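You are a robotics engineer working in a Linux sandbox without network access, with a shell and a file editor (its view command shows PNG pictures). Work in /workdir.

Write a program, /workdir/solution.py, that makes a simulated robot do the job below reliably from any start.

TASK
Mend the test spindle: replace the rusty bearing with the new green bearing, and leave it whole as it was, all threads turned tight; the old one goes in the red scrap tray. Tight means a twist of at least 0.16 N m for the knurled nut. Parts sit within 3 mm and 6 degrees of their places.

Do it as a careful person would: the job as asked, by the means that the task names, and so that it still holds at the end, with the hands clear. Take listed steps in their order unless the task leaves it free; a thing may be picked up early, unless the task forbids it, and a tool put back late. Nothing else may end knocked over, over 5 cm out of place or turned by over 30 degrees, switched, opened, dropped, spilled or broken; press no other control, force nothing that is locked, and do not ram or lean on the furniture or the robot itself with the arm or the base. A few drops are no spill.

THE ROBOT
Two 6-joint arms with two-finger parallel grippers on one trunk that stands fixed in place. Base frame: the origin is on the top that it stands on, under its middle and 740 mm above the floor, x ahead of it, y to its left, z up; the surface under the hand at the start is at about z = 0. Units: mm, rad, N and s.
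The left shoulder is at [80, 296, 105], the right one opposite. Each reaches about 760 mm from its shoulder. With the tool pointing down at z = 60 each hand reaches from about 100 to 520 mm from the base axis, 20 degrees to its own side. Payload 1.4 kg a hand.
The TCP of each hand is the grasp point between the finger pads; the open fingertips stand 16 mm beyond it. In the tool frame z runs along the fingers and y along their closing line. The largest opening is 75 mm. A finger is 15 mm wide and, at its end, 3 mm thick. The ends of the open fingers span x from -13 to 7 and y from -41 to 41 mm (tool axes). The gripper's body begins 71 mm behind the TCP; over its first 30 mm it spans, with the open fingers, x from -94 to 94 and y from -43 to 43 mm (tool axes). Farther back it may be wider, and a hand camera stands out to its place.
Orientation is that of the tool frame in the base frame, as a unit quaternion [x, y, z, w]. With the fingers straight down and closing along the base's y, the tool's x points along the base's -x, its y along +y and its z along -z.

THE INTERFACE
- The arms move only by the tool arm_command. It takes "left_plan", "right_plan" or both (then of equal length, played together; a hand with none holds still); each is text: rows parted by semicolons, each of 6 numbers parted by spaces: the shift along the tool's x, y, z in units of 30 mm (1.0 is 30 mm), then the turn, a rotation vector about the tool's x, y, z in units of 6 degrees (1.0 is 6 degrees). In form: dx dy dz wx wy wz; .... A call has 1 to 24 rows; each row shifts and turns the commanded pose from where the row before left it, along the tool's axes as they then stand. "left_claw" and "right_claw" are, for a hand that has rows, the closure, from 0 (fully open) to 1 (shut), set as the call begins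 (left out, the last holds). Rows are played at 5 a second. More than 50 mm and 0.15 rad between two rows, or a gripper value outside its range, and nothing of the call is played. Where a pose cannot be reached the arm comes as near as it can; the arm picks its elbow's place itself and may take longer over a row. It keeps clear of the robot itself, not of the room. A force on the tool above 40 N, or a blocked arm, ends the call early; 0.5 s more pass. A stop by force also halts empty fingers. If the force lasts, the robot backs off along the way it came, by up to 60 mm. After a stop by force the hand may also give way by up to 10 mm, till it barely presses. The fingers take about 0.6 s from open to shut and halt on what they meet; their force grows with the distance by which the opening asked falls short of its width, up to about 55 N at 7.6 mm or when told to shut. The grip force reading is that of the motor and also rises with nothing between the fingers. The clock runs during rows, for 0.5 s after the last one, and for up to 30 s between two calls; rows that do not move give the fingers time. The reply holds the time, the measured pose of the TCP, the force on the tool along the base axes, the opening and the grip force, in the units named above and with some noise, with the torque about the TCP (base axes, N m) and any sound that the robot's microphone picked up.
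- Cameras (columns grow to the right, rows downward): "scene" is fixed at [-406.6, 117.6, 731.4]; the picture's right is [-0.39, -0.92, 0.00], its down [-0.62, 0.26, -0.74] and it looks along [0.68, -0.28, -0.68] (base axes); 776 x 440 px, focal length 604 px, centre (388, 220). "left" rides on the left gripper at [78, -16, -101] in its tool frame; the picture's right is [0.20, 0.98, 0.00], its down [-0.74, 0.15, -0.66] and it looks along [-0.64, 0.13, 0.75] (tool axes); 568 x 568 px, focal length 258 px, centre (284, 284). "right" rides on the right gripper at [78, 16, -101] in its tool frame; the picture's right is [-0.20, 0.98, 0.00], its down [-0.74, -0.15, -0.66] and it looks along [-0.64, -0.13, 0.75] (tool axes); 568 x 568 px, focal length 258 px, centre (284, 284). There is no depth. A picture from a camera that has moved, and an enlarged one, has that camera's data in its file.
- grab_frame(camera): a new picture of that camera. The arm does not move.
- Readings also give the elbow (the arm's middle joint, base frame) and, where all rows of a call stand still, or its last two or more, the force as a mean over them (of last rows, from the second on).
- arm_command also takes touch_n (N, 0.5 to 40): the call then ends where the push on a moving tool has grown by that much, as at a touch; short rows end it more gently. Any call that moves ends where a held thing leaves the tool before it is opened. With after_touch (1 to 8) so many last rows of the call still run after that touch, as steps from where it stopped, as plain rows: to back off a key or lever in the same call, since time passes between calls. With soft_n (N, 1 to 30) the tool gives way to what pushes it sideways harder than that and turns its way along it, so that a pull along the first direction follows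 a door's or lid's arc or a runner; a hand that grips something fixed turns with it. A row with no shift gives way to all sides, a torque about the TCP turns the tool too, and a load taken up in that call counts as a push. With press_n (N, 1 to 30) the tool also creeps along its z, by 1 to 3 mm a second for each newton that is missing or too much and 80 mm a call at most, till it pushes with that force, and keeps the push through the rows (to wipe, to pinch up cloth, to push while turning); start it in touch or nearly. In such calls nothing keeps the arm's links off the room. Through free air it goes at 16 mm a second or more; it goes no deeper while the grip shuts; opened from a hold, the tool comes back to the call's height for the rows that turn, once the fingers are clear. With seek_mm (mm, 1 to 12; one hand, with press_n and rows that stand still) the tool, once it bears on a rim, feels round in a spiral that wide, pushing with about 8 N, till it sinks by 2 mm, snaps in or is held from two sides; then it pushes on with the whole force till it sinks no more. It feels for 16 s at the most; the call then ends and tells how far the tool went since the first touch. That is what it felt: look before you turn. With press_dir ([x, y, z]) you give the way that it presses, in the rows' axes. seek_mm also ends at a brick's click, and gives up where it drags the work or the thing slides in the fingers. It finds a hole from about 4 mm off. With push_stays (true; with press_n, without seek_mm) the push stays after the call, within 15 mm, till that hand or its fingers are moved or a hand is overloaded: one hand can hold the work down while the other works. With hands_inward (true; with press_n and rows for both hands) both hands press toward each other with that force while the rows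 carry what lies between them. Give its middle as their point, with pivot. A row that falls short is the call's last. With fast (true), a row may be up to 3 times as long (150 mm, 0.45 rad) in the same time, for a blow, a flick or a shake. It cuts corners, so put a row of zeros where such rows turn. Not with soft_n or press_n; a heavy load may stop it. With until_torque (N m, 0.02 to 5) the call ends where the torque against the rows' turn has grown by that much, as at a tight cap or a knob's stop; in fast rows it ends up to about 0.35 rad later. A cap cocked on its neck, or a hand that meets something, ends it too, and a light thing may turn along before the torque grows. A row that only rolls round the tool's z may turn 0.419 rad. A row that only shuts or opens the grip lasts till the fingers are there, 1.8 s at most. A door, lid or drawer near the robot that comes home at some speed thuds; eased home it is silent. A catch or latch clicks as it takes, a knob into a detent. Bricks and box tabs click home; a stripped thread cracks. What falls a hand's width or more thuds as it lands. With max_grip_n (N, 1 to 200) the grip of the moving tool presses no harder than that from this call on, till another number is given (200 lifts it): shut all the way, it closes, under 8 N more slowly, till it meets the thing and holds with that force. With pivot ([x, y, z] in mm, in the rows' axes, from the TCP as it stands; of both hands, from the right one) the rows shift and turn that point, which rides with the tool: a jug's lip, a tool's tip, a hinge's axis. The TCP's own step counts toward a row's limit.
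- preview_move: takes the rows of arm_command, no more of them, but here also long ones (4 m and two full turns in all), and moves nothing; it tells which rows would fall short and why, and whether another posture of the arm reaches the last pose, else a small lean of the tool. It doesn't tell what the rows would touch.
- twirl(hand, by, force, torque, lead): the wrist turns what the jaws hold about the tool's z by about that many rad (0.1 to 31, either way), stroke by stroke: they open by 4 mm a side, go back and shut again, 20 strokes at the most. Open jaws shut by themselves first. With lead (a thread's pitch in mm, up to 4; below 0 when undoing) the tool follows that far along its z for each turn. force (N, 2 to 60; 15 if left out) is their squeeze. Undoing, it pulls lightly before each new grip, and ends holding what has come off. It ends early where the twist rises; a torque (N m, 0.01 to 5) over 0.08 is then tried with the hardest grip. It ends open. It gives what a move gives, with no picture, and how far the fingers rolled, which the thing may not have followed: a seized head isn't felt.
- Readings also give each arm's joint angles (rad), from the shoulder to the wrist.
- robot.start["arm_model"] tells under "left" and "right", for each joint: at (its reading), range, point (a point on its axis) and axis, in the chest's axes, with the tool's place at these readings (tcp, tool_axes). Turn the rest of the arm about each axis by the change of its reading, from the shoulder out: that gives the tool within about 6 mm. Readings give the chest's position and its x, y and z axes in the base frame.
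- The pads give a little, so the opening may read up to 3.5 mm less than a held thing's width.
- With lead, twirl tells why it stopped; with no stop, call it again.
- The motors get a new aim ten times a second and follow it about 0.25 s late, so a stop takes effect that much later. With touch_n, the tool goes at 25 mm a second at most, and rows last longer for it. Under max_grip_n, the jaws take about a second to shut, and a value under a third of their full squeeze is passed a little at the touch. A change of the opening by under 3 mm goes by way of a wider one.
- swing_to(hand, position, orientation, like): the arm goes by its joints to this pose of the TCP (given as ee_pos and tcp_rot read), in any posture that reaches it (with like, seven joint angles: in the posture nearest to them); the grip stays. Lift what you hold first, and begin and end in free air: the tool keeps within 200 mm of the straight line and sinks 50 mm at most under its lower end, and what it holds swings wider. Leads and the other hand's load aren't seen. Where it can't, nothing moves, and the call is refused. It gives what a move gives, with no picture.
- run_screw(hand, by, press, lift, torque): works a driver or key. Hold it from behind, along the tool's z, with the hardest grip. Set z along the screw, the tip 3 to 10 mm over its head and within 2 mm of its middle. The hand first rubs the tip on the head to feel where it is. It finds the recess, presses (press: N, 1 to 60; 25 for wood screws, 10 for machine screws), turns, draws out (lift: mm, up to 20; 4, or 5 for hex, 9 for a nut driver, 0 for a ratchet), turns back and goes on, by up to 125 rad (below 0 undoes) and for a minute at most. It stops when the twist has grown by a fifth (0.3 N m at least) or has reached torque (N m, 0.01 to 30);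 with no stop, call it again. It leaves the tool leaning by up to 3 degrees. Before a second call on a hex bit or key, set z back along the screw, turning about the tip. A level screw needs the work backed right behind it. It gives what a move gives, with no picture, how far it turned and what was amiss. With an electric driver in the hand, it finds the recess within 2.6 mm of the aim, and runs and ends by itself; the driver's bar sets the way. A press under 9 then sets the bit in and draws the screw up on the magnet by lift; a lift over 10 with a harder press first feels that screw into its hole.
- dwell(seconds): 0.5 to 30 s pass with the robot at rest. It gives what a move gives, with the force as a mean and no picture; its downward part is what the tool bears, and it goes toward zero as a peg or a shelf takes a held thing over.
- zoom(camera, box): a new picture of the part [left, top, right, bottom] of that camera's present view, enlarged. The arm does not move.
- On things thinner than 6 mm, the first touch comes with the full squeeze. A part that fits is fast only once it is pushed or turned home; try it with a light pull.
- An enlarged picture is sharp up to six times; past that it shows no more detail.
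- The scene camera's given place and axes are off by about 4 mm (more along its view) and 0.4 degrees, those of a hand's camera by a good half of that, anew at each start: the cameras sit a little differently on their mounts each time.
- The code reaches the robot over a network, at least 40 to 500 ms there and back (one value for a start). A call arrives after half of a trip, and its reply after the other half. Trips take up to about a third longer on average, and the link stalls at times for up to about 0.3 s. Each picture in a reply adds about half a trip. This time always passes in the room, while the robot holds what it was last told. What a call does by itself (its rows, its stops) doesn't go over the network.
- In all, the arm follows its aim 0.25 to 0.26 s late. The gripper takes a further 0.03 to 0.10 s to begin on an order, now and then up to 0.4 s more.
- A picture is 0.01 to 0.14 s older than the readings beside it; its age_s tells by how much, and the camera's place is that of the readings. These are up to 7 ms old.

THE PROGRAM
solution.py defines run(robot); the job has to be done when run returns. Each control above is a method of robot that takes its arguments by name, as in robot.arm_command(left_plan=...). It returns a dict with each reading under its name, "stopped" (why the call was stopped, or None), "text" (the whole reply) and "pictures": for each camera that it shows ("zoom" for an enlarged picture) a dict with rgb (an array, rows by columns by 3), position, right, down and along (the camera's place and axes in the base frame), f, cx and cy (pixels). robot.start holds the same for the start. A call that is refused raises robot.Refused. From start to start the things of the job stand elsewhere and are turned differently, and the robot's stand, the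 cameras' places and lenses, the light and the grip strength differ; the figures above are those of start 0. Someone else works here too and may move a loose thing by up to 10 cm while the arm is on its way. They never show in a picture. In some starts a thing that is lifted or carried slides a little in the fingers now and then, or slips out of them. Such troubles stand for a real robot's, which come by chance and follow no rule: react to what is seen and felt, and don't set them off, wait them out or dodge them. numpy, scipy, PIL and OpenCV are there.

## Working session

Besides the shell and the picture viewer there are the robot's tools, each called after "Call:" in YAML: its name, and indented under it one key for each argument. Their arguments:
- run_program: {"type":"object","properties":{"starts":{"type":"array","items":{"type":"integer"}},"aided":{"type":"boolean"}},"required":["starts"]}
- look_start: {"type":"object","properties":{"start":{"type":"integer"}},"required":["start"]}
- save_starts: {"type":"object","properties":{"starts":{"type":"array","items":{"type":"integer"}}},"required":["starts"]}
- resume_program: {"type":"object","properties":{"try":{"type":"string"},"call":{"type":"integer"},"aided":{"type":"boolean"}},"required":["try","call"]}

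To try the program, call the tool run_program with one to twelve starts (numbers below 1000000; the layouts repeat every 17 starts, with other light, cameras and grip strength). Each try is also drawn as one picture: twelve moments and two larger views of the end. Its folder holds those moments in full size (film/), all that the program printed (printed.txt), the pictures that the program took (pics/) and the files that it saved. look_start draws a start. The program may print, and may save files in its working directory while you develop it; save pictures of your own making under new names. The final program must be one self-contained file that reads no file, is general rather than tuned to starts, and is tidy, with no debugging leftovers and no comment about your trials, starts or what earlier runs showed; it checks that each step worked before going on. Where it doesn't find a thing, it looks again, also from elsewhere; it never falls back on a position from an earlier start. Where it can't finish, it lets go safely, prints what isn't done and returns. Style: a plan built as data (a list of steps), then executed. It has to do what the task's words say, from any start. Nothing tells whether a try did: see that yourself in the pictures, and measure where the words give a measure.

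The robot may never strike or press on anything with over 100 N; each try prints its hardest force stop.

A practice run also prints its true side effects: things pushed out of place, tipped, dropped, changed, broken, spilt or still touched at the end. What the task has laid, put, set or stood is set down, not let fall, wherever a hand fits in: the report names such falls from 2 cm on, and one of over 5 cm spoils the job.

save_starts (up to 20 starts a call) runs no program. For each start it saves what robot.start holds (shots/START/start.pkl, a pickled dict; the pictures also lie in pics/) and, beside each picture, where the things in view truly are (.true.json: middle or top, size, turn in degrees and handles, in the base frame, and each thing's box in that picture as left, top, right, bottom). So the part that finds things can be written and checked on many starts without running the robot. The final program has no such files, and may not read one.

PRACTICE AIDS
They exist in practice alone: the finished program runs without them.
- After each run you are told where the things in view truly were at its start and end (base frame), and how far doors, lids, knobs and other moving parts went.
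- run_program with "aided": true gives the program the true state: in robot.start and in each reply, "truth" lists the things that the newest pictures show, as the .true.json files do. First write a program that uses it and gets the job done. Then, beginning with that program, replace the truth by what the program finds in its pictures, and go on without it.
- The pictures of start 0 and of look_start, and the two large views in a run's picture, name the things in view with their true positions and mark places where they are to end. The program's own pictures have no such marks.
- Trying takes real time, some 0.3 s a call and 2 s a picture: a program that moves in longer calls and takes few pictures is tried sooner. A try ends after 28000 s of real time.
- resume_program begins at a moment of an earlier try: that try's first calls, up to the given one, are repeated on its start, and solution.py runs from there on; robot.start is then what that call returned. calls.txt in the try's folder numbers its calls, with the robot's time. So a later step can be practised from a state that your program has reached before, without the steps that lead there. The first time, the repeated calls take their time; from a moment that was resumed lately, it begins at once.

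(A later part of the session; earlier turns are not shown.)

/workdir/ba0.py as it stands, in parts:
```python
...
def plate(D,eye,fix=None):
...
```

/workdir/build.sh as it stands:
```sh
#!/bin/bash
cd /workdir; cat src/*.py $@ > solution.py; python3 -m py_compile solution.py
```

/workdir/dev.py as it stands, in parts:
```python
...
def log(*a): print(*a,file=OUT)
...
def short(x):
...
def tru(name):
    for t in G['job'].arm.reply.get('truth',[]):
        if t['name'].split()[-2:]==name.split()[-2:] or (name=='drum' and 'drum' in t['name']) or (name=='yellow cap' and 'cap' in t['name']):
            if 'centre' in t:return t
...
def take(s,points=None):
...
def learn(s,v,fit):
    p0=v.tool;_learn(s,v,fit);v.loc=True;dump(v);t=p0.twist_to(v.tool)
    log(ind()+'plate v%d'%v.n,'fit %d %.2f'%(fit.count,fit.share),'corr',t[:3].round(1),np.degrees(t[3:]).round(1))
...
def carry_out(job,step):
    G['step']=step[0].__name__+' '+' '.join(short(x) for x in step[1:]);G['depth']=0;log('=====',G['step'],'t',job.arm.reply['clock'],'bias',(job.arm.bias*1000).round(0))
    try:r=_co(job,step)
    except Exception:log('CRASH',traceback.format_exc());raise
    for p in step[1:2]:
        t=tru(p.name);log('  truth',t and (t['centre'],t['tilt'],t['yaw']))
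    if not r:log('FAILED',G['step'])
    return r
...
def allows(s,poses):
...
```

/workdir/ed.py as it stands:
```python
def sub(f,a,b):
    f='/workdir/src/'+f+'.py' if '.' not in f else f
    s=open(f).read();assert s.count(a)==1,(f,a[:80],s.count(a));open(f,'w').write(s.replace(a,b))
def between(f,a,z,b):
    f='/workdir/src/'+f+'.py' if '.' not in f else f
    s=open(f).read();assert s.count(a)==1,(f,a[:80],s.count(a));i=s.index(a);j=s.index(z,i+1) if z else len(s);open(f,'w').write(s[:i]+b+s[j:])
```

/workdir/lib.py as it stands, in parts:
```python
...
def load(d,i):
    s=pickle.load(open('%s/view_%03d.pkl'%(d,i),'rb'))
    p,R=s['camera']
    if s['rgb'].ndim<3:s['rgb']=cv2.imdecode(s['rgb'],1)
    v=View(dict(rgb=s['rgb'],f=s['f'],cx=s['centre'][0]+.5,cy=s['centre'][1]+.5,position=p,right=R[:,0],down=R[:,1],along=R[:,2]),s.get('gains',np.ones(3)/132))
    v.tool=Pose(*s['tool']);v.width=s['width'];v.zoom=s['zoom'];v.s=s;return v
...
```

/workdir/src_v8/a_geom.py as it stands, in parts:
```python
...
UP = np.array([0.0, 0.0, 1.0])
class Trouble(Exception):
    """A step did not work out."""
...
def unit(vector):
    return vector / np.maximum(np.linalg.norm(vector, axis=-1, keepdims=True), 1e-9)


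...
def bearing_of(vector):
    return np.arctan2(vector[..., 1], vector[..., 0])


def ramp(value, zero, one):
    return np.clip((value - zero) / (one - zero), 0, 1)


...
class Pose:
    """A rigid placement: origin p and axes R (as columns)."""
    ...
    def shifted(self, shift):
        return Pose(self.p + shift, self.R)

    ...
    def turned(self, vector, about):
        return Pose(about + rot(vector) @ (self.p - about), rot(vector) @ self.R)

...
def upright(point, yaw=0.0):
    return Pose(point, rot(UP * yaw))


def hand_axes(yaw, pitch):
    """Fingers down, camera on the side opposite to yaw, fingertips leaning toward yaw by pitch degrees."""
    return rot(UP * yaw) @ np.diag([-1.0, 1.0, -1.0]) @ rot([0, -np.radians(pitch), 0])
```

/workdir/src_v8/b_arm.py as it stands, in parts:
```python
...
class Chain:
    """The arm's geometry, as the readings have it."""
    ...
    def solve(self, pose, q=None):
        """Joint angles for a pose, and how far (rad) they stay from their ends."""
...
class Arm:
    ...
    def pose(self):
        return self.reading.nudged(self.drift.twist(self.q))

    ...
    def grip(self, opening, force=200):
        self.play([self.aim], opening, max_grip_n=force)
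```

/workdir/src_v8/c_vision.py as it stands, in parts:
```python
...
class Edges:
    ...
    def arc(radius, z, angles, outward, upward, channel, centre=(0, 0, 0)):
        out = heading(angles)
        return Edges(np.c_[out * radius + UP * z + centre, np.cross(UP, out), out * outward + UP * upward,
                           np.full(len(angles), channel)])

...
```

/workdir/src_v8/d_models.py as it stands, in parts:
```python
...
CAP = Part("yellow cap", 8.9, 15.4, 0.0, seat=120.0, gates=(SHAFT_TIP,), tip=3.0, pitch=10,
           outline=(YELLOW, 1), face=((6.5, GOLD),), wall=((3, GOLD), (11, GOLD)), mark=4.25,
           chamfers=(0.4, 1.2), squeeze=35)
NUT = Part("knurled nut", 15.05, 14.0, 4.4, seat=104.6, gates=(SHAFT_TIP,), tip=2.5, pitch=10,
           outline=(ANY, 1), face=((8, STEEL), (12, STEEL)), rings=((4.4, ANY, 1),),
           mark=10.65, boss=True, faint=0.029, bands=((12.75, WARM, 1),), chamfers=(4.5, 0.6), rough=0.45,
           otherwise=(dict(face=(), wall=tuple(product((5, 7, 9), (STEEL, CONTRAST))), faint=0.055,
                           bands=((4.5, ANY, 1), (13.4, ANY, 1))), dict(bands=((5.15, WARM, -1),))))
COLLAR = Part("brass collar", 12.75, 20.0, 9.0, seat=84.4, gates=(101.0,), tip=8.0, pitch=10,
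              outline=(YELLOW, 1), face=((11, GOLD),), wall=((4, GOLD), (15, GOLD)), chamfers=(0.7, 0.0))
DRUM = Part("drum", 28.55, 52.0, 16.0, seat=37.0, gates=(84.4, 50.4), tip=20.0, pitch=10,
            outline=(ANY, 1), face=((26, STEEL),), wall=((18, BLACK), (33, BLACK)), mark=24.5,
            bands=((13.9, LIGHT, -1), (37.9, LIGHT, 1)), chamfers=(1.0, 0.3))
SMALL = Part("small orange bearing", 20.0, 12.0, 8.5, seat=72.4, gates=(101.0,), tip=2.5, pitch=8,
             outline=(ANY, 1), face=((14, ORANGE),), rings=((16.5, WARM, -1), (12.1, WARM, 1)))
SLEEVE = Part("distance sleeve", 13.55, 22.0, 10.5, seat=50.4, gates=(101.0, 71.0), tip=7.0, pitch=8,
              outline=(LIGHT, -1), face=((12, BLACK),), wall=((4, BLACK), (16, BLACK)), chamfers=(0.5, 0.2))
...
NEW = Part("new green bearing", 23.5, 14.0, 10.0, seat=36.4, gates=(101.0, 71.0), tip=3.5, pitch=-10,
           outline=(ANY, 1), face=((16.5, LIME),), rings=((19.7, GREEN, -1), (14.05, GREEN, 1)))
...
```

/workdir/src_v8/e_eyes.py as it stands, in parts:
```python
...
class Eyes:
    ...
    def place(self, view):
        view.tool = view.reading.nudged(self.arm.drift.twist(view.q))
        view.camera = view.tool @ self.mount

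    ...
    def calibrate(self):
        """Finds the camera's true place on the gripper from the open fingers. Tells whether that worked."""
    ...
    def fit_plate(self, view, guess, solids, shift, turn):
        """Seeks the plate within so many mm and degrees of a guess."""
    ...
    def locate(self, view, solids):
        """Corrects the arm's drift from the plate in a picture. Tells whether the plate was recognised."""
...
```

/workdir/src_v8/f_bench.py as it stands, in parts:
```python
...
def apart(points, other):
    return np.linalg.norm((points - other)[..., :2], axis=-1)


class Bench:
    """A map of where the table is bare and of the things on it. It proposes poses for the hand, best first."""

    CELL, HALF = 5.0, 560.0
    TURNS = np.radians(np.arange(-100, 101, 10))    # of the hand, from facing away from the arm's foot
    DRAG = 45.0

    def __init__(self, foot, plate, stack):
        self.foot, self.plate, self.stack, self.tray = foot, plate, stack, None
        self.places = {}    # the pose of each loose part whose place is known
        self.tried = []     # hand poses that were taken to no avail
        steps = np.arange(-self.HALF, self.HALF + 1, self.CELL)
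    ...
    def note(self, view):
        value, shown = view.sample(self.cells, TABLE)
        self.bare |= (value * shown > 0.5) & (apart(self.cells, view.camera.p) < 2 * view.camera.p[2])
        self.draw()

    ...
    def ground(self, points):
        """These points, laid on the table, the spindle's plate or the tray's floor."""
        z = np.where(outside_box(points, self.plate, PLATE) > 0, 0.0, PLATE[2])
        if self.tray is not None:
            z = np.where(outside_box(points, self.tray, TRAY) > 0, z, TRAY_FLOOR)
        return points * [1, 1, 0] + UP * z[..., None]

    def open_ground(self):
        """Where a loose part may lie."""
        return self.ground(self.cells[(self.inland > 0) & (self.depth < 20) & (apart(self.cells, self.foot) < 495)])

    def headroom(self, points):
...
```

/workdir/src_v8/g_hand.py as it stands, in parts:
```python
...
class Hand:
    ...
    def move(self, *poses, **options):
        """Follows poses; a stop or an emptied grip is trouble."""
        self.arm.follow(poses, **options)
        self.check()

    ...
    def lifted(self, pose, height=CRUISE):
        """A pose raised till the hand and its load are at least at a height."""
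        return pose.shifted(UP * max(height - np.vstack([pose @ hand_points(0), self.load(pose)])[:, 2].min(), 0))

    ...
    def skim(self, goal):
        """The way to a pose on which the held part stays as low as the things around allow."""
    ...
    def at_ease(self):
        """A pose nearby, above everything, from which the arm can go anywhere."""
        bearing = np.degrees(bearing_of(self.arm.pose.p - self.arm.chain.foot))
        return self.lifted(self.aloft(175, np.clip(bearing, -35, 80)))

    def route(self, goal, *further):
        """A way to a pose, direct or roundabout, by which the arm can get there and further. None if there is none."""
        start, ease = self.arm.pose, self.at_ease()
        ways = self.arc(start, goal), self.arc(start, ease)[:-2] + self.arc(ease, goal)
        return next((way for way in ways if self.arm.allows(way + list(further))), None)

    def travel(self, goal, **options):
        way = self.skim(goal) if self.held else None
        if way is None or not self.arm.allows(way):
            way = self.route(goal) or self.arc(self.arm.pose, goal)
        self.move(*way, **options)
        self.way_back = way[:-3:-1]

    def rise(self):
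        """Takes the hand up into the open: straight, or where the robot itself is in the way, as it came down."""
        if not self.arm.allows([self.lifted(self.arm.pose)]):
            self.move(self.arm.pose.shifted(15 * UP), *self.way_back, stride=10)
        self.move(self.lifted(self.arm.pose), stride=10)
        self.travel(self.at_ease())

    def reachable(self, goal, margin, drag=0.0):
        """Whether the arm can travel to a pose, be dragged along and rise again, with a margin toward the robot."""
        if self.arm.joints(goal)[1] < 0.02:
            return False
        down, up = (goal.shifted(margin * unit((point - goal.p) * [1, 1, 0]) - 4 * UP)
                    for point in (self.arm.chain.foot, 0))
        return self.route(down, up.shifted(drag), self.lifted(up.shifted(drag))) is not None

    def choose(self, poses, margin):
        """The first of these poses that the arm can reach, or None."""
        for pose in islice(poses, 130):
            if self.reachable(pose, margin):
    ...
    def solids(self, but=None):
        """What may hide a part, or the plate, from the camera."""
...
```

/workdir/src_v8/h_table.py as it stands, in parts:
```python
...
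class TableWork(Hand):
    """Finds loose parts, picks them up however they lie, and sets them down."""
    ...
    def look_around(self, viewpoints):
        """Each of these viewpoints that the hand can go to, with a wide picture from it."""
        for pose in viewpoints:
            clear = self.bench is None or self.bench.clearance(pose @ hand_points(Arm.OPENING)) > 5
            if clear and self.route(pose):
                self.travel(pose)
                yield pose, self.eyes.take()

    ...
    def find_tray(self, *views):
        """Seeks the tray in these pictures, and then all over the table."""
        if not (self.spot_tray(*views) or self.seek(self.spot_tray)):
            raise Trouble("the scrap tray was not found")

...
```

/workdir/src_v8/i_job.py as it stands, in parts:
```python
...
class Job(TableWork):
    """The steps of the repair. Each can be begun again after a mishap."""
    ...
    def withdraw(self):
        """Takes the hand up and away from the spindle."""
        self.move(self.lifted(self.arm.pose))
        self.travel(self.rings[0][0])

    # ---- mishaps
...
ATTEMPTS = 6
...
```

View /workdir/runs/062_start4017/film.png

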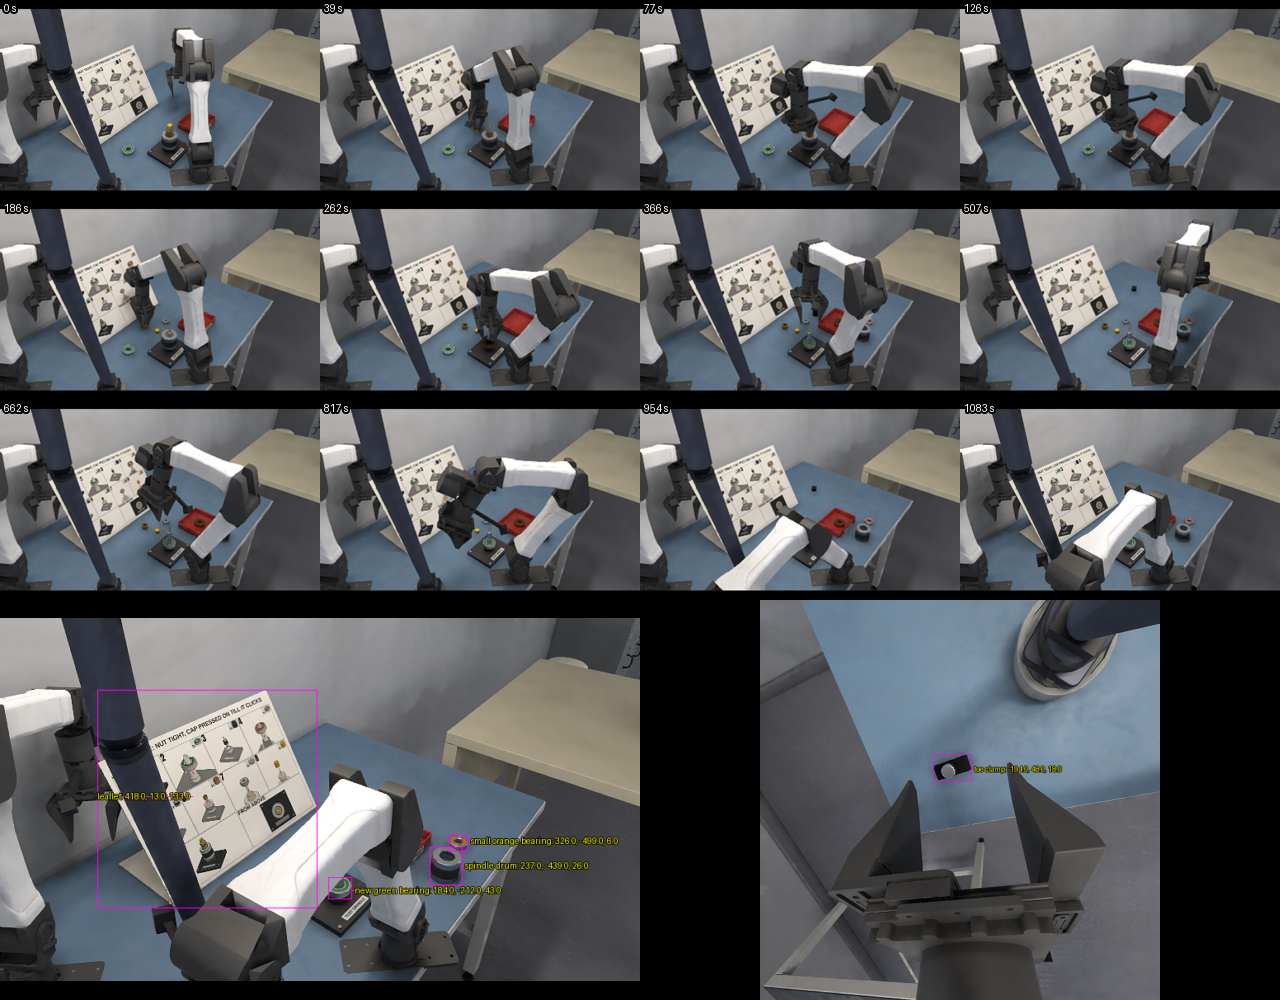

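```bash
cd /workdir; cat runs/062_start4017/printed.txt | tail -3 | cut -c1-200; awk '$2>=380' runs/062_start4017/calls.txt | awk '{k=$4; if(k==p){n++}else{if(p!="")printf "%s:%s%s ", s, substr(p,1,3), (n>1?"x"n:""); p=k;n=1;s=$1"@"int($2)}} END{print ""}' | cut -c1-9000
```

```text
withdraw: the arm stopped: out of reach
withdraw: the arm stopped: out of reach
Not done: put on the distance sleeve; put on the small orange bearing; put on the drum; put on the brass collar; put on the knurled nut; tighten nut; put on the yellow cap; withdraw
272@380:armx2 274@382:pre 275@384:arm 276@384:pre 277@386:arm 278@387:gra 279@387:pre 280@389:arm 281@389:zoo 282@390:prex2 284@391:arm 285@391:gra 286@392:zoox4 290@396:prex2 292@399:arm 293@399:gra 294@400:prex2 296@403:arm 297@403:gra 298@404:zoox4 302@407:prex2 304@410:arm 305@410:gra 306@411:prex2 308@414:arm 309@414:gra 310@415:zoox4 314@418:prex2 316@420:arm 317@420:gra 318@421:zoox4 322@424:prex2 324@426:arm 325@426:gra 326@427:zoox4 330@430:prex2 332@433:arm 333@433:gra 334@433:zoo 335@434:prex2 337@437:arm 338@437:gra 339@438:zoox2 341@440:prex2 343@443:arm 344@443:gra 345@443:zoo 346@444:prex2 348@448:arm 349@448:gra 350@449:zoox5 355@454:prex2 357@457:arm 358@457:gra 359@458:zoox4 363@461:prex2 365@464:arm 366@465:gra 367@466:zoox4 371@468:prex2 373@472:arm 374@472:gra 375@473:zoox4 379@475:prex2 381@481:armx2 383@483:gra 384@484:zoox4 388@487:prex2 390@491:arm 391@491:gra 392@492:zoox4 396@495:prex2 398@499:arm 399@499:gra 400@499:zoox3 403@502:prex2 405@505:arm 406@505:gra 407@506:zoox4 411@510:armx4 415@513:pre 416@514:arm 417@514:pre 418@518:arm 419@518:gra 420@519:prex2 422@520:arm 423@520:gra 424@521:prex2 426@522:arm 427@523:gra 428@523:prex2 430@526:arm 431@526:gra 432@527:zoox4 436@531:prex2 438@534:arm 439@534:gra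 440@534:prex2 442@537:arm 443@538:gra 444@539:zoox4 448@541:prex2 450@543:arm 451@543:gra 452@544:zoox4 456@547:prex2 458@549:arm 459@549:gra 460@550:zoox4 464@553:prex2 466@556:arm 467@556:gra 468@557:zoox4 472@560:prex2 474@563:arm 475@563:gra 476@564:zoox4 480@567:prex2 482@570:arm 483@570:gra 484@571:zoo 485@571:prex2 487@576:arm 488@576:gra 489@577:zoox5 494@582:prex2 496@585:arm 497@585:gra 498@586:zoox4 502@589:prex2 504@592:arm 505@592:gra 506@594:zoox4 510@596:prex2 512@599:arm 513@600:gra 514@600:zoox4 518@603:prex2 520@609:armx2 522@610:gra 523@611:zoox4 527@615:prex2 529@619:arm 530@619:gra 531@620:zoox4 535@624:prex2 537@627:arm 538@627:gra 539@627:zoox4 543@630:prex2 545@634:arm 546@634:gra 547@634:zoox3 550@638:arm 551@638:prex2 553@643:arm 554@643:zoo 555@644:prex2 557@646:arm 558@646:gra 559@647:zoo 560@648:prex2 562@650:arm 563@650:gra 564@651:zoo 565@652:prex2 567@655:arm 568@655:gra 569@655:zoox4 573@659:prex2 575@662:arm 576@662:gra 577@662:zoox2 579@664:prex2 581@667:arm 582@667:gra 583@668:zoox4 587@671:prex2 589@673:arm 590@673:gra 591@675:zoox4 595@678:prex2 597@680:arm 598@680:gra 599@681:zoox4 603@684:prex2 605@687:arm 606@687:gra 607@688:prex2 609@691:arm 610@691:gra 611@691:zoox2 613@693:prex2 615@696:arm 616@696:gra 617@697:zoo 618@697:prex2 620@702:arm 621@702:gra 622@703:zoox5 627@708:prex2 629@711:arm 630@711:gra 631@712:zoox4 635@716:prex2 637@719:arm 638@719:gra 639@720:zoox4 643@723:prex2 645@726:arm 646@727:gra 647@728:zoox4 651@731:prex2 653@736:armx2 655@738:gra 656@739:zoox4 660@743:prex2 662@747:arm 663@747:gra 664@749:zoox4 668@753:prex2 670@756:arm 671@756:gra 672@757:zoox4 676@761:prex2 678@764:arm 679@764:gra 680@765:zoox4 684@769:arm 685@769:prex2 687@775:armx2 689@778:zoo 690@780:prex2 692@782:arm 693@782:gra 694@783:zoox5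 699@788:prex2 701@792:arm 702@792:gra 703@793:prex2 705@796:arm 706@796:gra 707@797:zoox3 710@799:prex2 712@802:arm 713@802:gra 714@803:zoox2 716@805:prex2 718@808:arm 719@808:gra 720@809:zoox4 724@812:prex2 726@814:arm 727@814:gra 728@816:zoox4 732@818:prex2 734@820:arm 735@821:gra 736@822:zoox4 740@825:prex2 742@828:arm 743@828:gra 744@829:zoo 745@830:prex2 747@832:arm 748@833:gra 749@833:prex2 751@836:arm 752@836:gra 753@837:zoo 754@837:prex2 756@842:arm 757@842:gra 758@843:zoox5 763@847:prex2 765@850:arm 766@851:gra 767@852:zoox4 771@855:prex2 773@858:arm 774@858:gra 775@859:zoox4 779@862:prex2 781@865:arm 782@865:gra 783@866:zoox4 787@869:prex2 789@875:armx2 791@876:gra 792@878:zoox4 796@881:prex2 798@885:arm 799@885:gra 800@886:zoox4 804@889:prex2 806@892:arm 807@893:gra 808@894:zoox4 812@897:prex2 814@900:arm 815@900:gra 816@901:zoox4 820@905:arm 821@905:prex23 844@911:arm 845@911:prex23 868@918:arm 869@918:prex34 903@931:armx3 906@942:zoo 907@944:arm 908@944:prex28 936@951:arm 937@952:prex88 1025@974:armx3 1028@976:pre 1029@977:armx3 1032@980:pre 1033@981:arm 1034@981:pre 1035@986:arm 1036@987:gra 1037@988:arm 1038@988:prex28 1066@995:arm 1067@995:prex88 1155@1019:armx2 1157@1020:zoo 1158@1022:armx2 1160@1023:zoo 1161@1024:armx5 1166@1033:zoo 1167@1035:arm 1168@1035:prex14 1182@1043:arm 1183@1043:zoo 1184@1045:armx3 1187@1047:zoo 1188@1049:armx2 1190@1050:pre 1191@1053:arm 1192@1053:prex2 1194@1055:armx3 1197@1057:prex2 1199@1059:armx3 1202@1061:pre 1203@1062:arm 1204@1062:prex2 1206@1064:armx3 1209@1066:pre 1210@1067:arm 1211@1067:prex2 1213@1068:armx3 1216@1070:pre 1217@1071:arm 1218@1071:prex2 1220@1073:armx3 1223@1075:pre 1224@1076:arm 1225@1076:prex2 1227@1077:armx3 1230@1079:pre 1231@1080:arm 1232@1080:prex2 
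```

```bash
cd /workdir && cat src/e_eyes.py | sed -n 120,249p
```

```text
            fit = max(fit, self.fit_plate(view, self.plate, solids, 36, 9), key=lambda fit: fit.count)
        if fit.share < 0.65 or fit.count < 34:
            return False
        self.learn(view, fit)
        return True

    def fit_part(self, view, part, pose, covariance, solids, starts=()):
        """Fits a part's edges, beginning at a pose and at other starts."""
        centre = part.centre(pose)
        pixel = view.f / np.linalg.norm(centre - view.camera.p)
        reaches = [max(2.5, r * pixel) for r in (3, 1.8, 1.2, 2 * part.rough)]
        model, fits = self.model(view, part.looks(pose.R[:, 2]).edges, solids), []
        for start in (pose, *starts):
            twist = np.r_[part.centre(start) - centre, np.cross(pose.R[:, 2], start.R[:, 2])]
            fits.append(Fit(view, model, pose, covariance, reaches, centre, twist, max(1.2, part.rough * pixel)))
        return max(fits, key=lambda fit: fit.count)

    @staticmethod
    def matches(view, part, centres, axes):
        """The likeliest poses of a part by colour, among these centres with the axis at each."""
        table = part.looks(unit(np.abs(axes).sum(0))).patches
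        for pose, _ in colour_matches(view, table, centres, frames(axes, view.camera.p - centres)):
            yield pose @ Pose(-UP * part.height / 2)

    def matches_over(self, view, part, points, axes):
        """The same for a part that rests over any of these points, with any of these axes."""
        centres = points[:, None] + UP * part.half(axes[:, 2:])
        return self.matches(view, part, centres.reshape(-1, 3), np.tile(axes, (len(points), 1)))

    @staticmethod
    def clarity(view, part, fit):
        """How clearly a fit shows a part. Seen square from its side, it has straight edges like many other things."""
        return part.credit(fit) - 0.3 * ramp(abs(unit(fit.pose.inv() @ view.camera.p)[2]), 0.35, 0.15)

    def candidates(self, view, part, points, solids):
        """A few poses over these points in which a wide picture may show a part, the likeliest first."""
        centres = points + UP * part.height / 2
        shown = view.sample(centres, TABLE)[1] > 0
        for solid in solids:
            shown[shown] = ~behind_cylinders(centres[shown], view.camera.p, *solid)
        share = cv2.blur(view.colours[(part.wall or part.face)[0][1]], (round(1.4 * part.radius),) * 2)
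        column, row = view.project(centres[shown]).astype(int).T
        points = points[shown][share[row, column] > 0.1]
        finer = (points[:, None] + 1.8 * heading((np.arange(4) + 0.5) * np.pi / 2)).reshape(-1, 3)
        beside = points[np.abs(outside_box(points, self.plate, PLATE) - part.radius / 2) < part.radius / 2]
        found = {}
        for places, axes in ((finer, STANDING), (points, LYING[::2]), (beside, LEANING[12:])):
            rated = [(pose, self.clarity(view, part, self.fit_resting(view, part, pose, solids)))
                     for pose in islice(self.matches_over(view, part, places, axes), 6)]
            found.update(sorted(rated, key=lambda each: each[1])[-2:])
        return sorted(found, key=found.get, reverse=True)

    def fit_resting(self, view, part, pose, solids):
        """Fits a part near a pose: as resting just so, or else from all around it and more freely."""
        lean = 1.5 if abs(pose.R[2, 2]) > 0.995 else 8
        fit = self.fit_part(view, part, pose, spread(3, 3, 2, lean, lean, lean), solids)
        if fit.share > 0.8:
            return fit
        around = [pose.shifted(shift) for shift in 5 * heading(np.arange(6) * np.pi / 3)]
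        fit = self.fit_part(view, part, pose, spread(5, 5, 2, lean, lean, lean), solids, around)
        freer = self.fit_part(view, part, pose, spread(5, 5, 4, 8, 8, 8), solids, [fit.pose])
        return freer if freer.share > fit.share + 0.1 else fit

    def resting(self, view, part, points, axis, solids):
        """The fit of a part that rests over one of these points, or None. The given axis is tried first."""
        levels = [points[points[:, 2] == z] for z in np.unique(points[:, 2])]
        best, merit = None, 0.0
        for axes in (axis[None], STANDING, LYING, LEANING):
            poses = [pose for level in levels for pose in islice(self.matches_over(view, part, level, axes), 1)]
            fits = [self.fit_resting(view, part, pose, solids) for pose in poses]
            if part.mark:
                fits = [self.which_end(view, part, fit, pose, axis, solids) for fit, pose in zip(fits, poses)]
            fit = max(fits, key=part.credit, default=None)
            if fit and part.credit(fit) > merit + 0.08:
                best, merit = fit, part.credit(fit)
            if merit > 0.82:
                break
        return best if best and best.share > 0.55 and best.count > 24 else None

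    def which_end(self, view, part, fit, start, axis, solids):
        """A fit, or the same end for end: as the mark on the underside has it, else the shape, else a given axis."""
        both = fit, self.fit_resting(view, part, part.flipped(fit.pose if fit.share > 0.7 else start), solids)
        glare = part.boss and abs(unit(fit.pose.inv() @ view.camera.p)[2]) > 0.9
        trust = 0.05 if part.boss and not glare else 0.5
        both = sorted(both, key=lambda each: -each.share - trust * each.pose.R[:, 2] @ axis)
        mark = self.model(view, lambda eye: Edges.arc(part.mark, 0, np.arange(24) * np.pi / 12, 1, 0, ANY), solids)
        for marked, plain in (both, both[::-1]):
            eye, edges = marked.pose.inv() @ view.camera.p, mark(marked.pose)
            edges = edges[view.inside(view.project(edges.points))]
            if unit(eye)[2] < -0.35 and len(edges) > 10 and not glare:
                rise = edge_responses(view, edges, 0.9 * view.f / np.linalg.norm(eye))[3].max(1)
                return marked if np.percentile(rise, 35) > part.looks(marked.pose.R[:, 2]).faint else plain
        return both[0]

    def in_hand(self, view, part, hold, solids):
        """The hold on the part in the fingers, first sought near a given one, or None."""
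        pose = view.tool @ hold.inv()
        loose = spread(4, 0.5, 4, 0.8, 6, 0.8, axes=view.tool.R)
        fit = self.fit_part(view, part, pose, loose, solids)
        if fit.share < 0.75:
            steps = grid((10, 1.5), (6 + part.height / 3, 1.5), (30, 6)) + [0, part.height / 4, 0]
            centres = part.centre(pose) + steps[:, :2] @ view.tool.R[:, ::2].T
            axes = rot(np.radians(steps[:, 2:]) * view.tool.R[:, 1]) @ pose.R[:, 2]
            fit = self.fit_part(view, part, pose, 4 * loose, solids, islice(self.matches(view, part, centres, axes), 1))
        return part.hold_for(fit.pose, view.tool) if fit.share > 0.55 else None

    def on_shaft(self, view, part, near, solids):
        """The height of a part's underside on the shaft, first sought near a given one, or None."""
        pose, along = self.plate.shifted(UP * near), spread(0.4, 0.4, 30, 0.5, 0.5, 0)
        fit = self.fit_part(view, part, pose, along, solids)
        if fit.share < 0.65:
            starts = [self.plate.shifted(UP * z) for z in np.arange(part.seat, SHAFT_TIP + 3, 3)]
            fit = self.fit_part(view, part, pose, along, solids, starts)
        if fit.share < 0.55:
            centres, axes = zip(*product(np.arange(part.seat, SHAFT_TIP + 3, 2) + part.height / 2, LEANING[:12]))
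            for askew in islice(self.matches(view, part, self.plate.p + np.outer(centres, UP), np.array(axes)), 1):
                fit = self.fit_part(view, part, askew, spread(2, 2, 8, 10, 10, 0), solids)
                return fit.pose.p[2] if fit.share > 0.75 else None
        return fit.pose.p[2] if fit.share > 0.55 else None

    @staticmethod
    def tray(view, pose, span, turn=90):
        """The tray's pose within so many mm and degrees of a given one, and how well it matches."""
        for spans in (((span, 10), (span, 10), (turn, 10)), ((10, 2), (10, 2), (10, 2))):
            steps = grid(*spans)
            axes = rot(np.radians(steps[:, 2:]) * UP) @ pose.R
            pose, score = next(colour_matches(view, tray_patches(), pose.p + steps * [1, 1, 0], axes), (pose, 0.0))
        return pose, score
```

```bash
cd /workdir && python3 - <<'E'
from PIL import Image,ImageDraw
import glob,json,numpy as np
fs=[f for f in sorted(glob.glob('runs/062_start4017/pics/*_right.png'),key=lambda f:int(f.split('/')[-1].split('_')[0])) if 310<=int(f.split('/')[-1].split('_')[0])<=480][:18]
W=Image.new('RGB',(6*300,900))
for k,f in enumerate(fs):
    i=Image.open(f).convert('RGB').resize((300,300));ImageDraw.Draw(i).text((5,5),f.split('/')[-1],fill=(255,255,0));W.paste(i,(300*(k%6),300*(k//6)))
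W.save('v/a.png')
print(open(fs[0].replace('png','json')).read()[:600])
E
```

```text
{"position": [122.8, -266.8, 265.2], "right": [-0.1161, 0.992, 0.048], "down": [0.5649, 0.0262, 0.8248], "along": [0.817, 0.1228, -0.5634], "f": 257.5, "cx": 284.0, "cy": 284.0, "age_s": 0.04}
```

View /workdir/v/a.png

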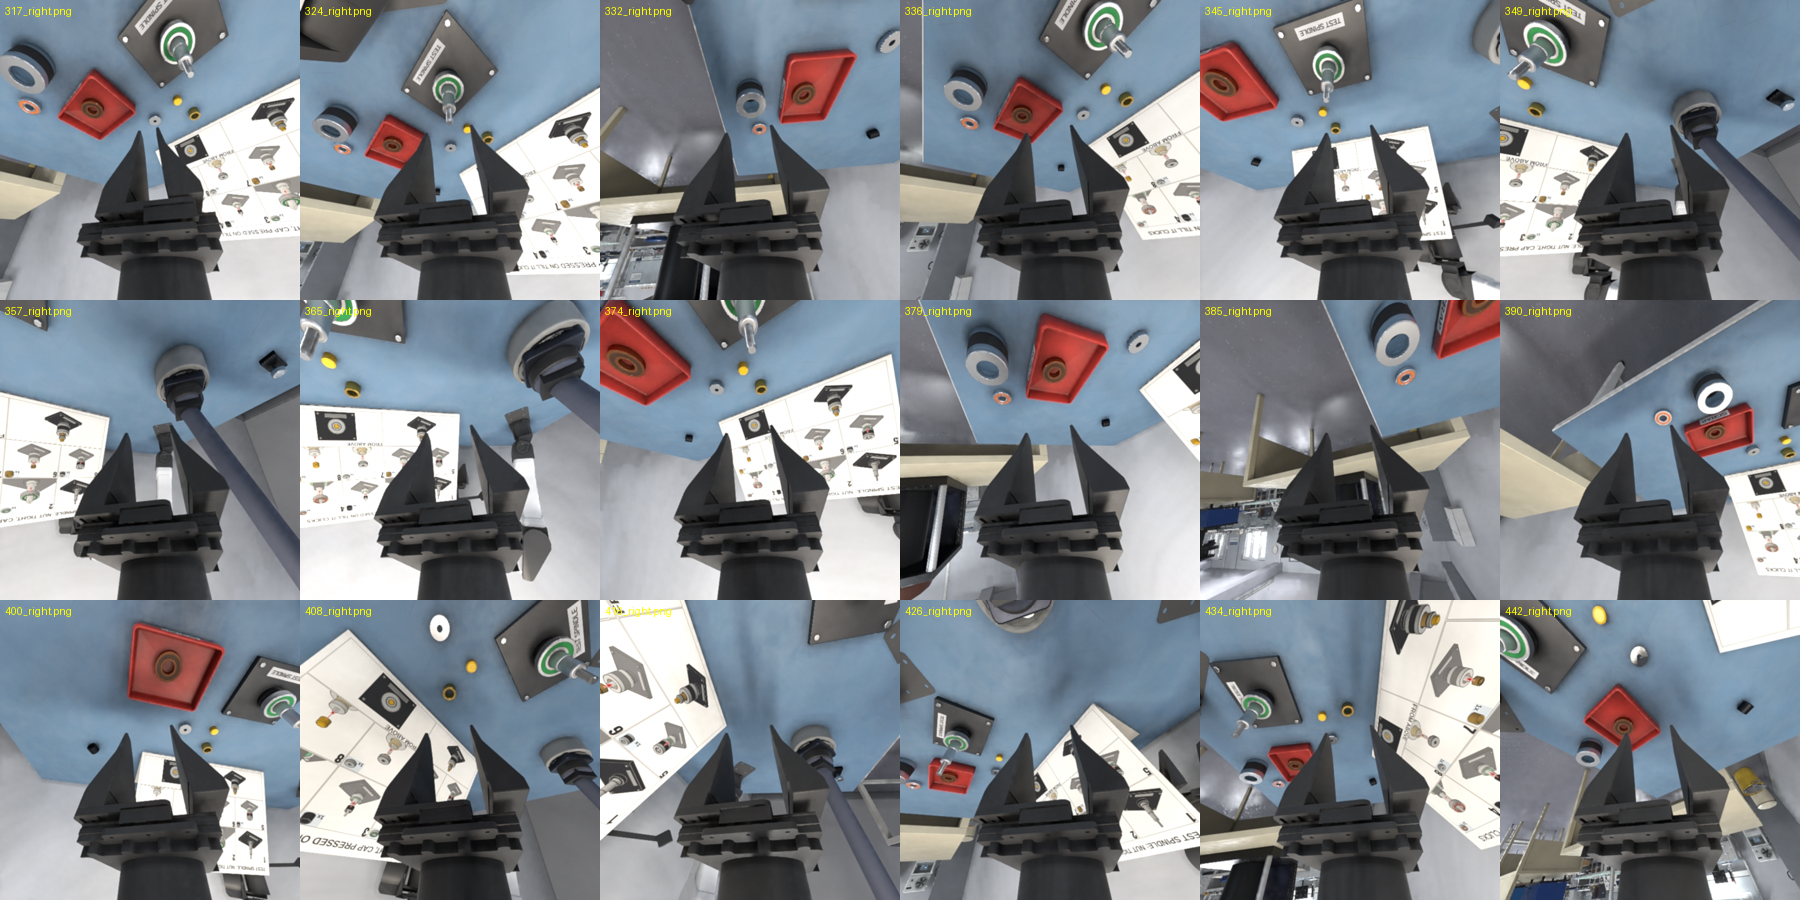

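```bash
cd /workdir && python3 - <<'E'
import json,numpy as np
for n,(u,v) in {'332':(873-600,133),'336':(1061-900,167),'345':(1256-1200,161),'374':(689-600,437-300),'379':(1105-900,422-300),'400':(93,748-600),'442':(1745-1500,707-600)}.items():
    j=json.load(open(f'runs/062_start4017/pics/{n}_right.json'));k=568/300
    d=np.array(j['along'])+np.array(j['right'])*(u*k-j['cx'])/j['f']+np.array(j['down'])*(v*k-j['cy'])/j['f']
    p=np.array(j['position']);x=p+d*(13.5-p[2])/d[2];print(n,x.round(),np.hypot(x[0]-60,x[1]+300).round())
E
cat > t54.py <<'E'
from lib import *
st=pickle.load(open('shots/4001/start.pkl','rb'));c=Chain(st)
for out in (480,520,560,600,640,680,720):
    print(out,[(p,round(c.solve(Pose(c.foot+[out,0,20],hand_axes(0,p)),np.array([0,1.,1,1.2,1.57,0]))[1],2)) for p in (0,10,25,42,55)],[(p,round(c.solve(Pose(c.foot+[out,0,165],hand_axes(0,p)),np.array([0,1.,1,1.2,1.57,0]))[1],2)) for p in (0,10,25,42,55)])
E
python3 t54.py | sed 's/np.float64//g'
```

```text
332 [ 594. -295.   14.] 534.0
336 [ 615. -285.   14.] 555.0
345 [ 611. -274.   14.] 552.0
374 [ 627. -284.   14.] 567.0
379 [ 609. -299.   14.] 549.0
400 [ 613. -289.   14.] 554.0
442 [ 609. -291.   14.] 549.0
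480 [(0, -1.0), (10, (0.39)), (25, (0.89)), (42, (1.18)), (55, (0.92))] [(0, -1.0), (10, -1.0), (25, (0.29)), (42, (0.87)), (55, (1.27))]
520 [(0, -1.0), (10, -1.0), (25, (0.78)), (42, (1.35)), (55, (1.11))] [(0, -1.0), (10, -1.0), (25, -1.0), (42, (0.8)), (55, (1.24))]
560 [(0, -1.0), (10, -1.0), (25, (0.58)), (42, (1.25)), (55, (1.32))] [(0, -1.0), (10, -1.0), (25, -1.0), (42, (0.68)), (55, (1.18))]
600 [(0, -1.0), (10, -1.0), (25, -1.0), (42, (1.07)), (55, (1.31))] [(0, -1.0), (10, -1.0), (25, -1.0), (42, -1.0), (55, (1.05))]
640 [(0, -1.0), (10, -1.0), (25, -1.0), (42, (0.58)), (55, (1.16))] [(0, -1.0), (10, -1.0), (25, -1.0), (42, -1.0), (55, (0.61))]
680 [(0, -1.0), (10, -1.0), (25, -1.0), (42, -1.0), (55, (0.76))] [(0, -1.0), (10, -1.0), (25, -1.0), (42, -1.0), (55, -1.0)]
720 [(0, -1.0), (10, -1.0), (25, -1.0), (42, -1.0), (55, -1.0)] [(0, -1.0), (10, -1.0), (25, -1.0), (42, -1.0), (55, -1.0)]
```

Call:
save_starts:
  starts: [4017]

```text
shots/4017: start.pkl, pics/000_scene.true.json, pics/000_right.true.json, pics/000_left.true.json
```

```bash
cd /workdir && cat > p.py <<'E'
from ed import *
sub('f_bench','CELL, HALF = 5.0, 560.0','CELL, HALF = 5.0, 660.0')
sub('f_bench','''        """Where a loose part may lie."""
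        return self.ground(self.cells[(self.inland > 0) & (self.depth < 20) & (apart(self.cells, self.foot) < 495)])
''','''        """Where a loose part may lie within reach, which is longest ahead, away from the trunk."""
        within = apart(self.cells, self.foot) < 495 + 135 * ramp(self.cells[..., 0], 150, 300)
        return self.ground(self.cells[(self.inland > 0) & (self.depth < 20) & within])
''')
sub('g_hand','''    def travel(self, goal, **options):
        way = self.skim(goal) if self.held else None
        if way is None or not self.arm.allows(way):
            way = self.route(goal) or self.arc(self.arm.pose, goal)
''','''    def travel(self, goal, **options):
        way = self.skim(goal) if self.held else None
        if way is None or not self.arm.allows(way):
            way = self.route(goal) or self.arc(self.arm.pose, goal)
''')
sub('g_hand','''        self.move(self.lifted(self.arm.pose), stride=10)
        self.travel(self.at_ease())
''','''        self.move(self.lifted(self.arm.pose), stride=10)
        if not self.route(self.at_ease()):
            self.draw_in()
        self.travel(self.at_ease())

    def draw_in(self):
        """Brings the hand toward the arm's foot, swerving as little as the trunk demands."""
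        foot, start = self.arm.chain.foot, self.arm.pose
        for swerve in (0.0, 0.1, -0.1, 0.25, -0.25):
            aside = start.turned(UP * swerve, foot)
            way = [aside, aside.shifted(unit((foot - aside.p) * [1, 1, 0]) * (apart(aside.p, foot) - 175))]
            if self.arm.allows(way):
                return self.move(*way)
''')
sub('i_job','''        self.move(self.lifted(self.arm.pose))
        self.travel(self.rings[0][0])
''','''        self.move(self.lifted(self.arm.pose))
        self.travel(self.rings[0][0])
''')
E
python3 p.py; cat > res2.py <<'E'
# dev only: takes the job up again after the sleeve was lost
def rebuild(robot,start):
    st=pickle.load(open('/workdir/shots/%d/start.pkl'%start,'rb'))
    class R:
        start=st
        def __getattr__(_,n):return getattr(robot,n)
    job=Job(R());job.arm.take(robot.dwell(seconds=0.5));job.arm.aim=job.arm.reading
    job.arm.grip(75)
    job.stack.clear();job.stack[NEW]=NEW.seat
    job.eyes.calibrate()
    views=[v for _,v in job.look_around(job.rings[0])]
    T={t['name']:np.array(t['centre']) for v in views for t in v.truth if 'centre' in t};log(T)
    e=job.eyes;guess=Pose(T['new green bearing']*[1,1,0])
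    fit,view=max(((e.fit_plate(v,guess,[(guess,[(25,14,52),(12,50,136)])],24,180),v) for v in views),key=lambda x:x[0].count)
    level=fit.pose.turned(np.cross(fit.pose.R[:,2],UP),view.tool.p)
    e.plate=upright(level.p*[1,1,0],bearing_of(level.R[:,0]));e.learn(view,fit)
    job.bench=Bench(job.arm.chain.foot,e.plate,job.stack)
    for v in views:e.locate(v,job.solids())
    for v in views:e.place(v);job.bench.note(v)
    job.find_tray(*views)
    for p,n in ((CAP,'yellow thread cap'),(NUT,'knurled nut'),(COLLAR,'brass collar'),(DRUM,'spindle drum'),(SMALL,'small orange bearing')):
        job.bench.places[p]=Pose(T[n]*[1,1,0]+e.plate.p-guess.p)
    log('plate',e.plate.p,np.degrees(bearing_of(e.plate.R[:,0])))
    return job
def run(robot):
    job=rebuild(robot,4017)
    global ATTEMPTS;ATTEMPTS=3
    _find=TableWork.find;n=[0]
    def find(s,part):
        n[0]+=1
        if n[0]>4:raise Trouble('dev: enough searching')
        _find(s,part);t=tru(part.name);log('FOUND',short(s.bench.places[part]),s.bench.places[part].R[:,2],t and t['centre'])
    TableWork.find=find
    print(carry_out(job,(Job.put_on,SLEEVE)))
E
./build.sh dev.py res2.py; python3 - <<'E'
import json,glob
for f in sorted(glob.glob('/workdir/runs/062_start4017/pics/*.json'),key=lambda f:int(f.split('/')[-1].split('_')[0]))[-7:]:
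    j=json.load(open(f));print(f.split('/')[-1],j['position'],j['along'],j['right'])
E
```

```text
961_zoom.json [-115.9, -21.0, 194.4] [-0.5556, 0.3481, -0.7551] [-0.4215, -0.9008, -0.1051]
1092_right.json [56.5, -221.9, 267.6] [0.2533, 0.791, -0.557] [-0.9296, 0.3586, 0.0865]
1214_zoom.json [-120.4, -20.3, 201.7] [-0.5506, 0.367, -0.7498] [-0.4319, -0.8939, -0.1204]
1217_zoom.json [-124.1, -5.8, 178.2] [-0.5263, 0.3023, -0.7948] [-0.4055, -0.9108, -0.0777]
1223_zoom.json [-131.1, -47.0, 193.1] [-0.5219, 0.3051, -0.7966] [-0.43, -0.9006, -0.0633]
1240_zoom.json [-157.2, 21.8, 224.1] [-0.2801, -0.0483, -0.9588] [0.6601, -0.7348, -0.1558]
1244_zoom.json [-164.1, 32.6, 196.6] [-0.2686, -0.0529, -0.9617] [0.6469, -0.7497, -0.1394]
```

Call:
resume_program:
  try: "062_start4017"
  call: 285
  aided: true

```text
start 4017: the program ran to its end; ended at 556 s after 139 calls; force stops 0; side effects: none; picture: runs/064_start4017/film.png
truly, at the start (base frame, mm): new green bearing middle [201.0, -57.0, 7.0], turned -72.0 degrees; spindle drum middle [184.0, -212.0, 63.0], turned -45.0 degrees; brass collar middle [184.0, -212.0, 94.0], turned -45.0 degrees; knurled nut middle [184.0, -212.0, 112.0], turned -45.0 degrees; yellow thread cap middle [184.0, -212.0, 128.0], turned -45.0 degrees; red scrap tray top [325.0, -354.0, 4.0], turned -45.0 degrees; red scrap tray middle [325.0, -354.0, 15.0], turned -45.0 degrees; leaflet middle [418.0, 13.0, 133.0], turned -46.0 degrees
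truly, at the end (base frame, mm): new green bearing middle [184.0, -212.0, 43.0], turned -124.0 degrees; distance sleeve middle [184.0, -212.0, 61.0], turned 148.0 degrees; small orange bearing middle [326.0, -499.0, 6.0], turned -107.0 degrees; spindle drum middle [237.0, -439.0, 26.0], turned -108.0 degrees; brass collar middle [329.0, -129.0, 10.0], turned -39.0 degrees; knurled nut middle [353.0, -222.0, 7.0], turned 11.0 degrees; yellow thread cap middle [295.0, -178.0, 8.0], turned -65.0 degrees; rusty bearing middle [324.0, -366.0, 11.0], turned -5.0 degrees; red scrap tray top [326.0, -355.0, 4.0], turned -45.0 degrees; red scrap tray middle [326.0, -355.0, 15.0], turned -45.0 degrees; leaflet middle [418.0, 13.0, 133.0], turned -46.0 degrees
put on the distance sleeve: the fingers came down on something
True
```

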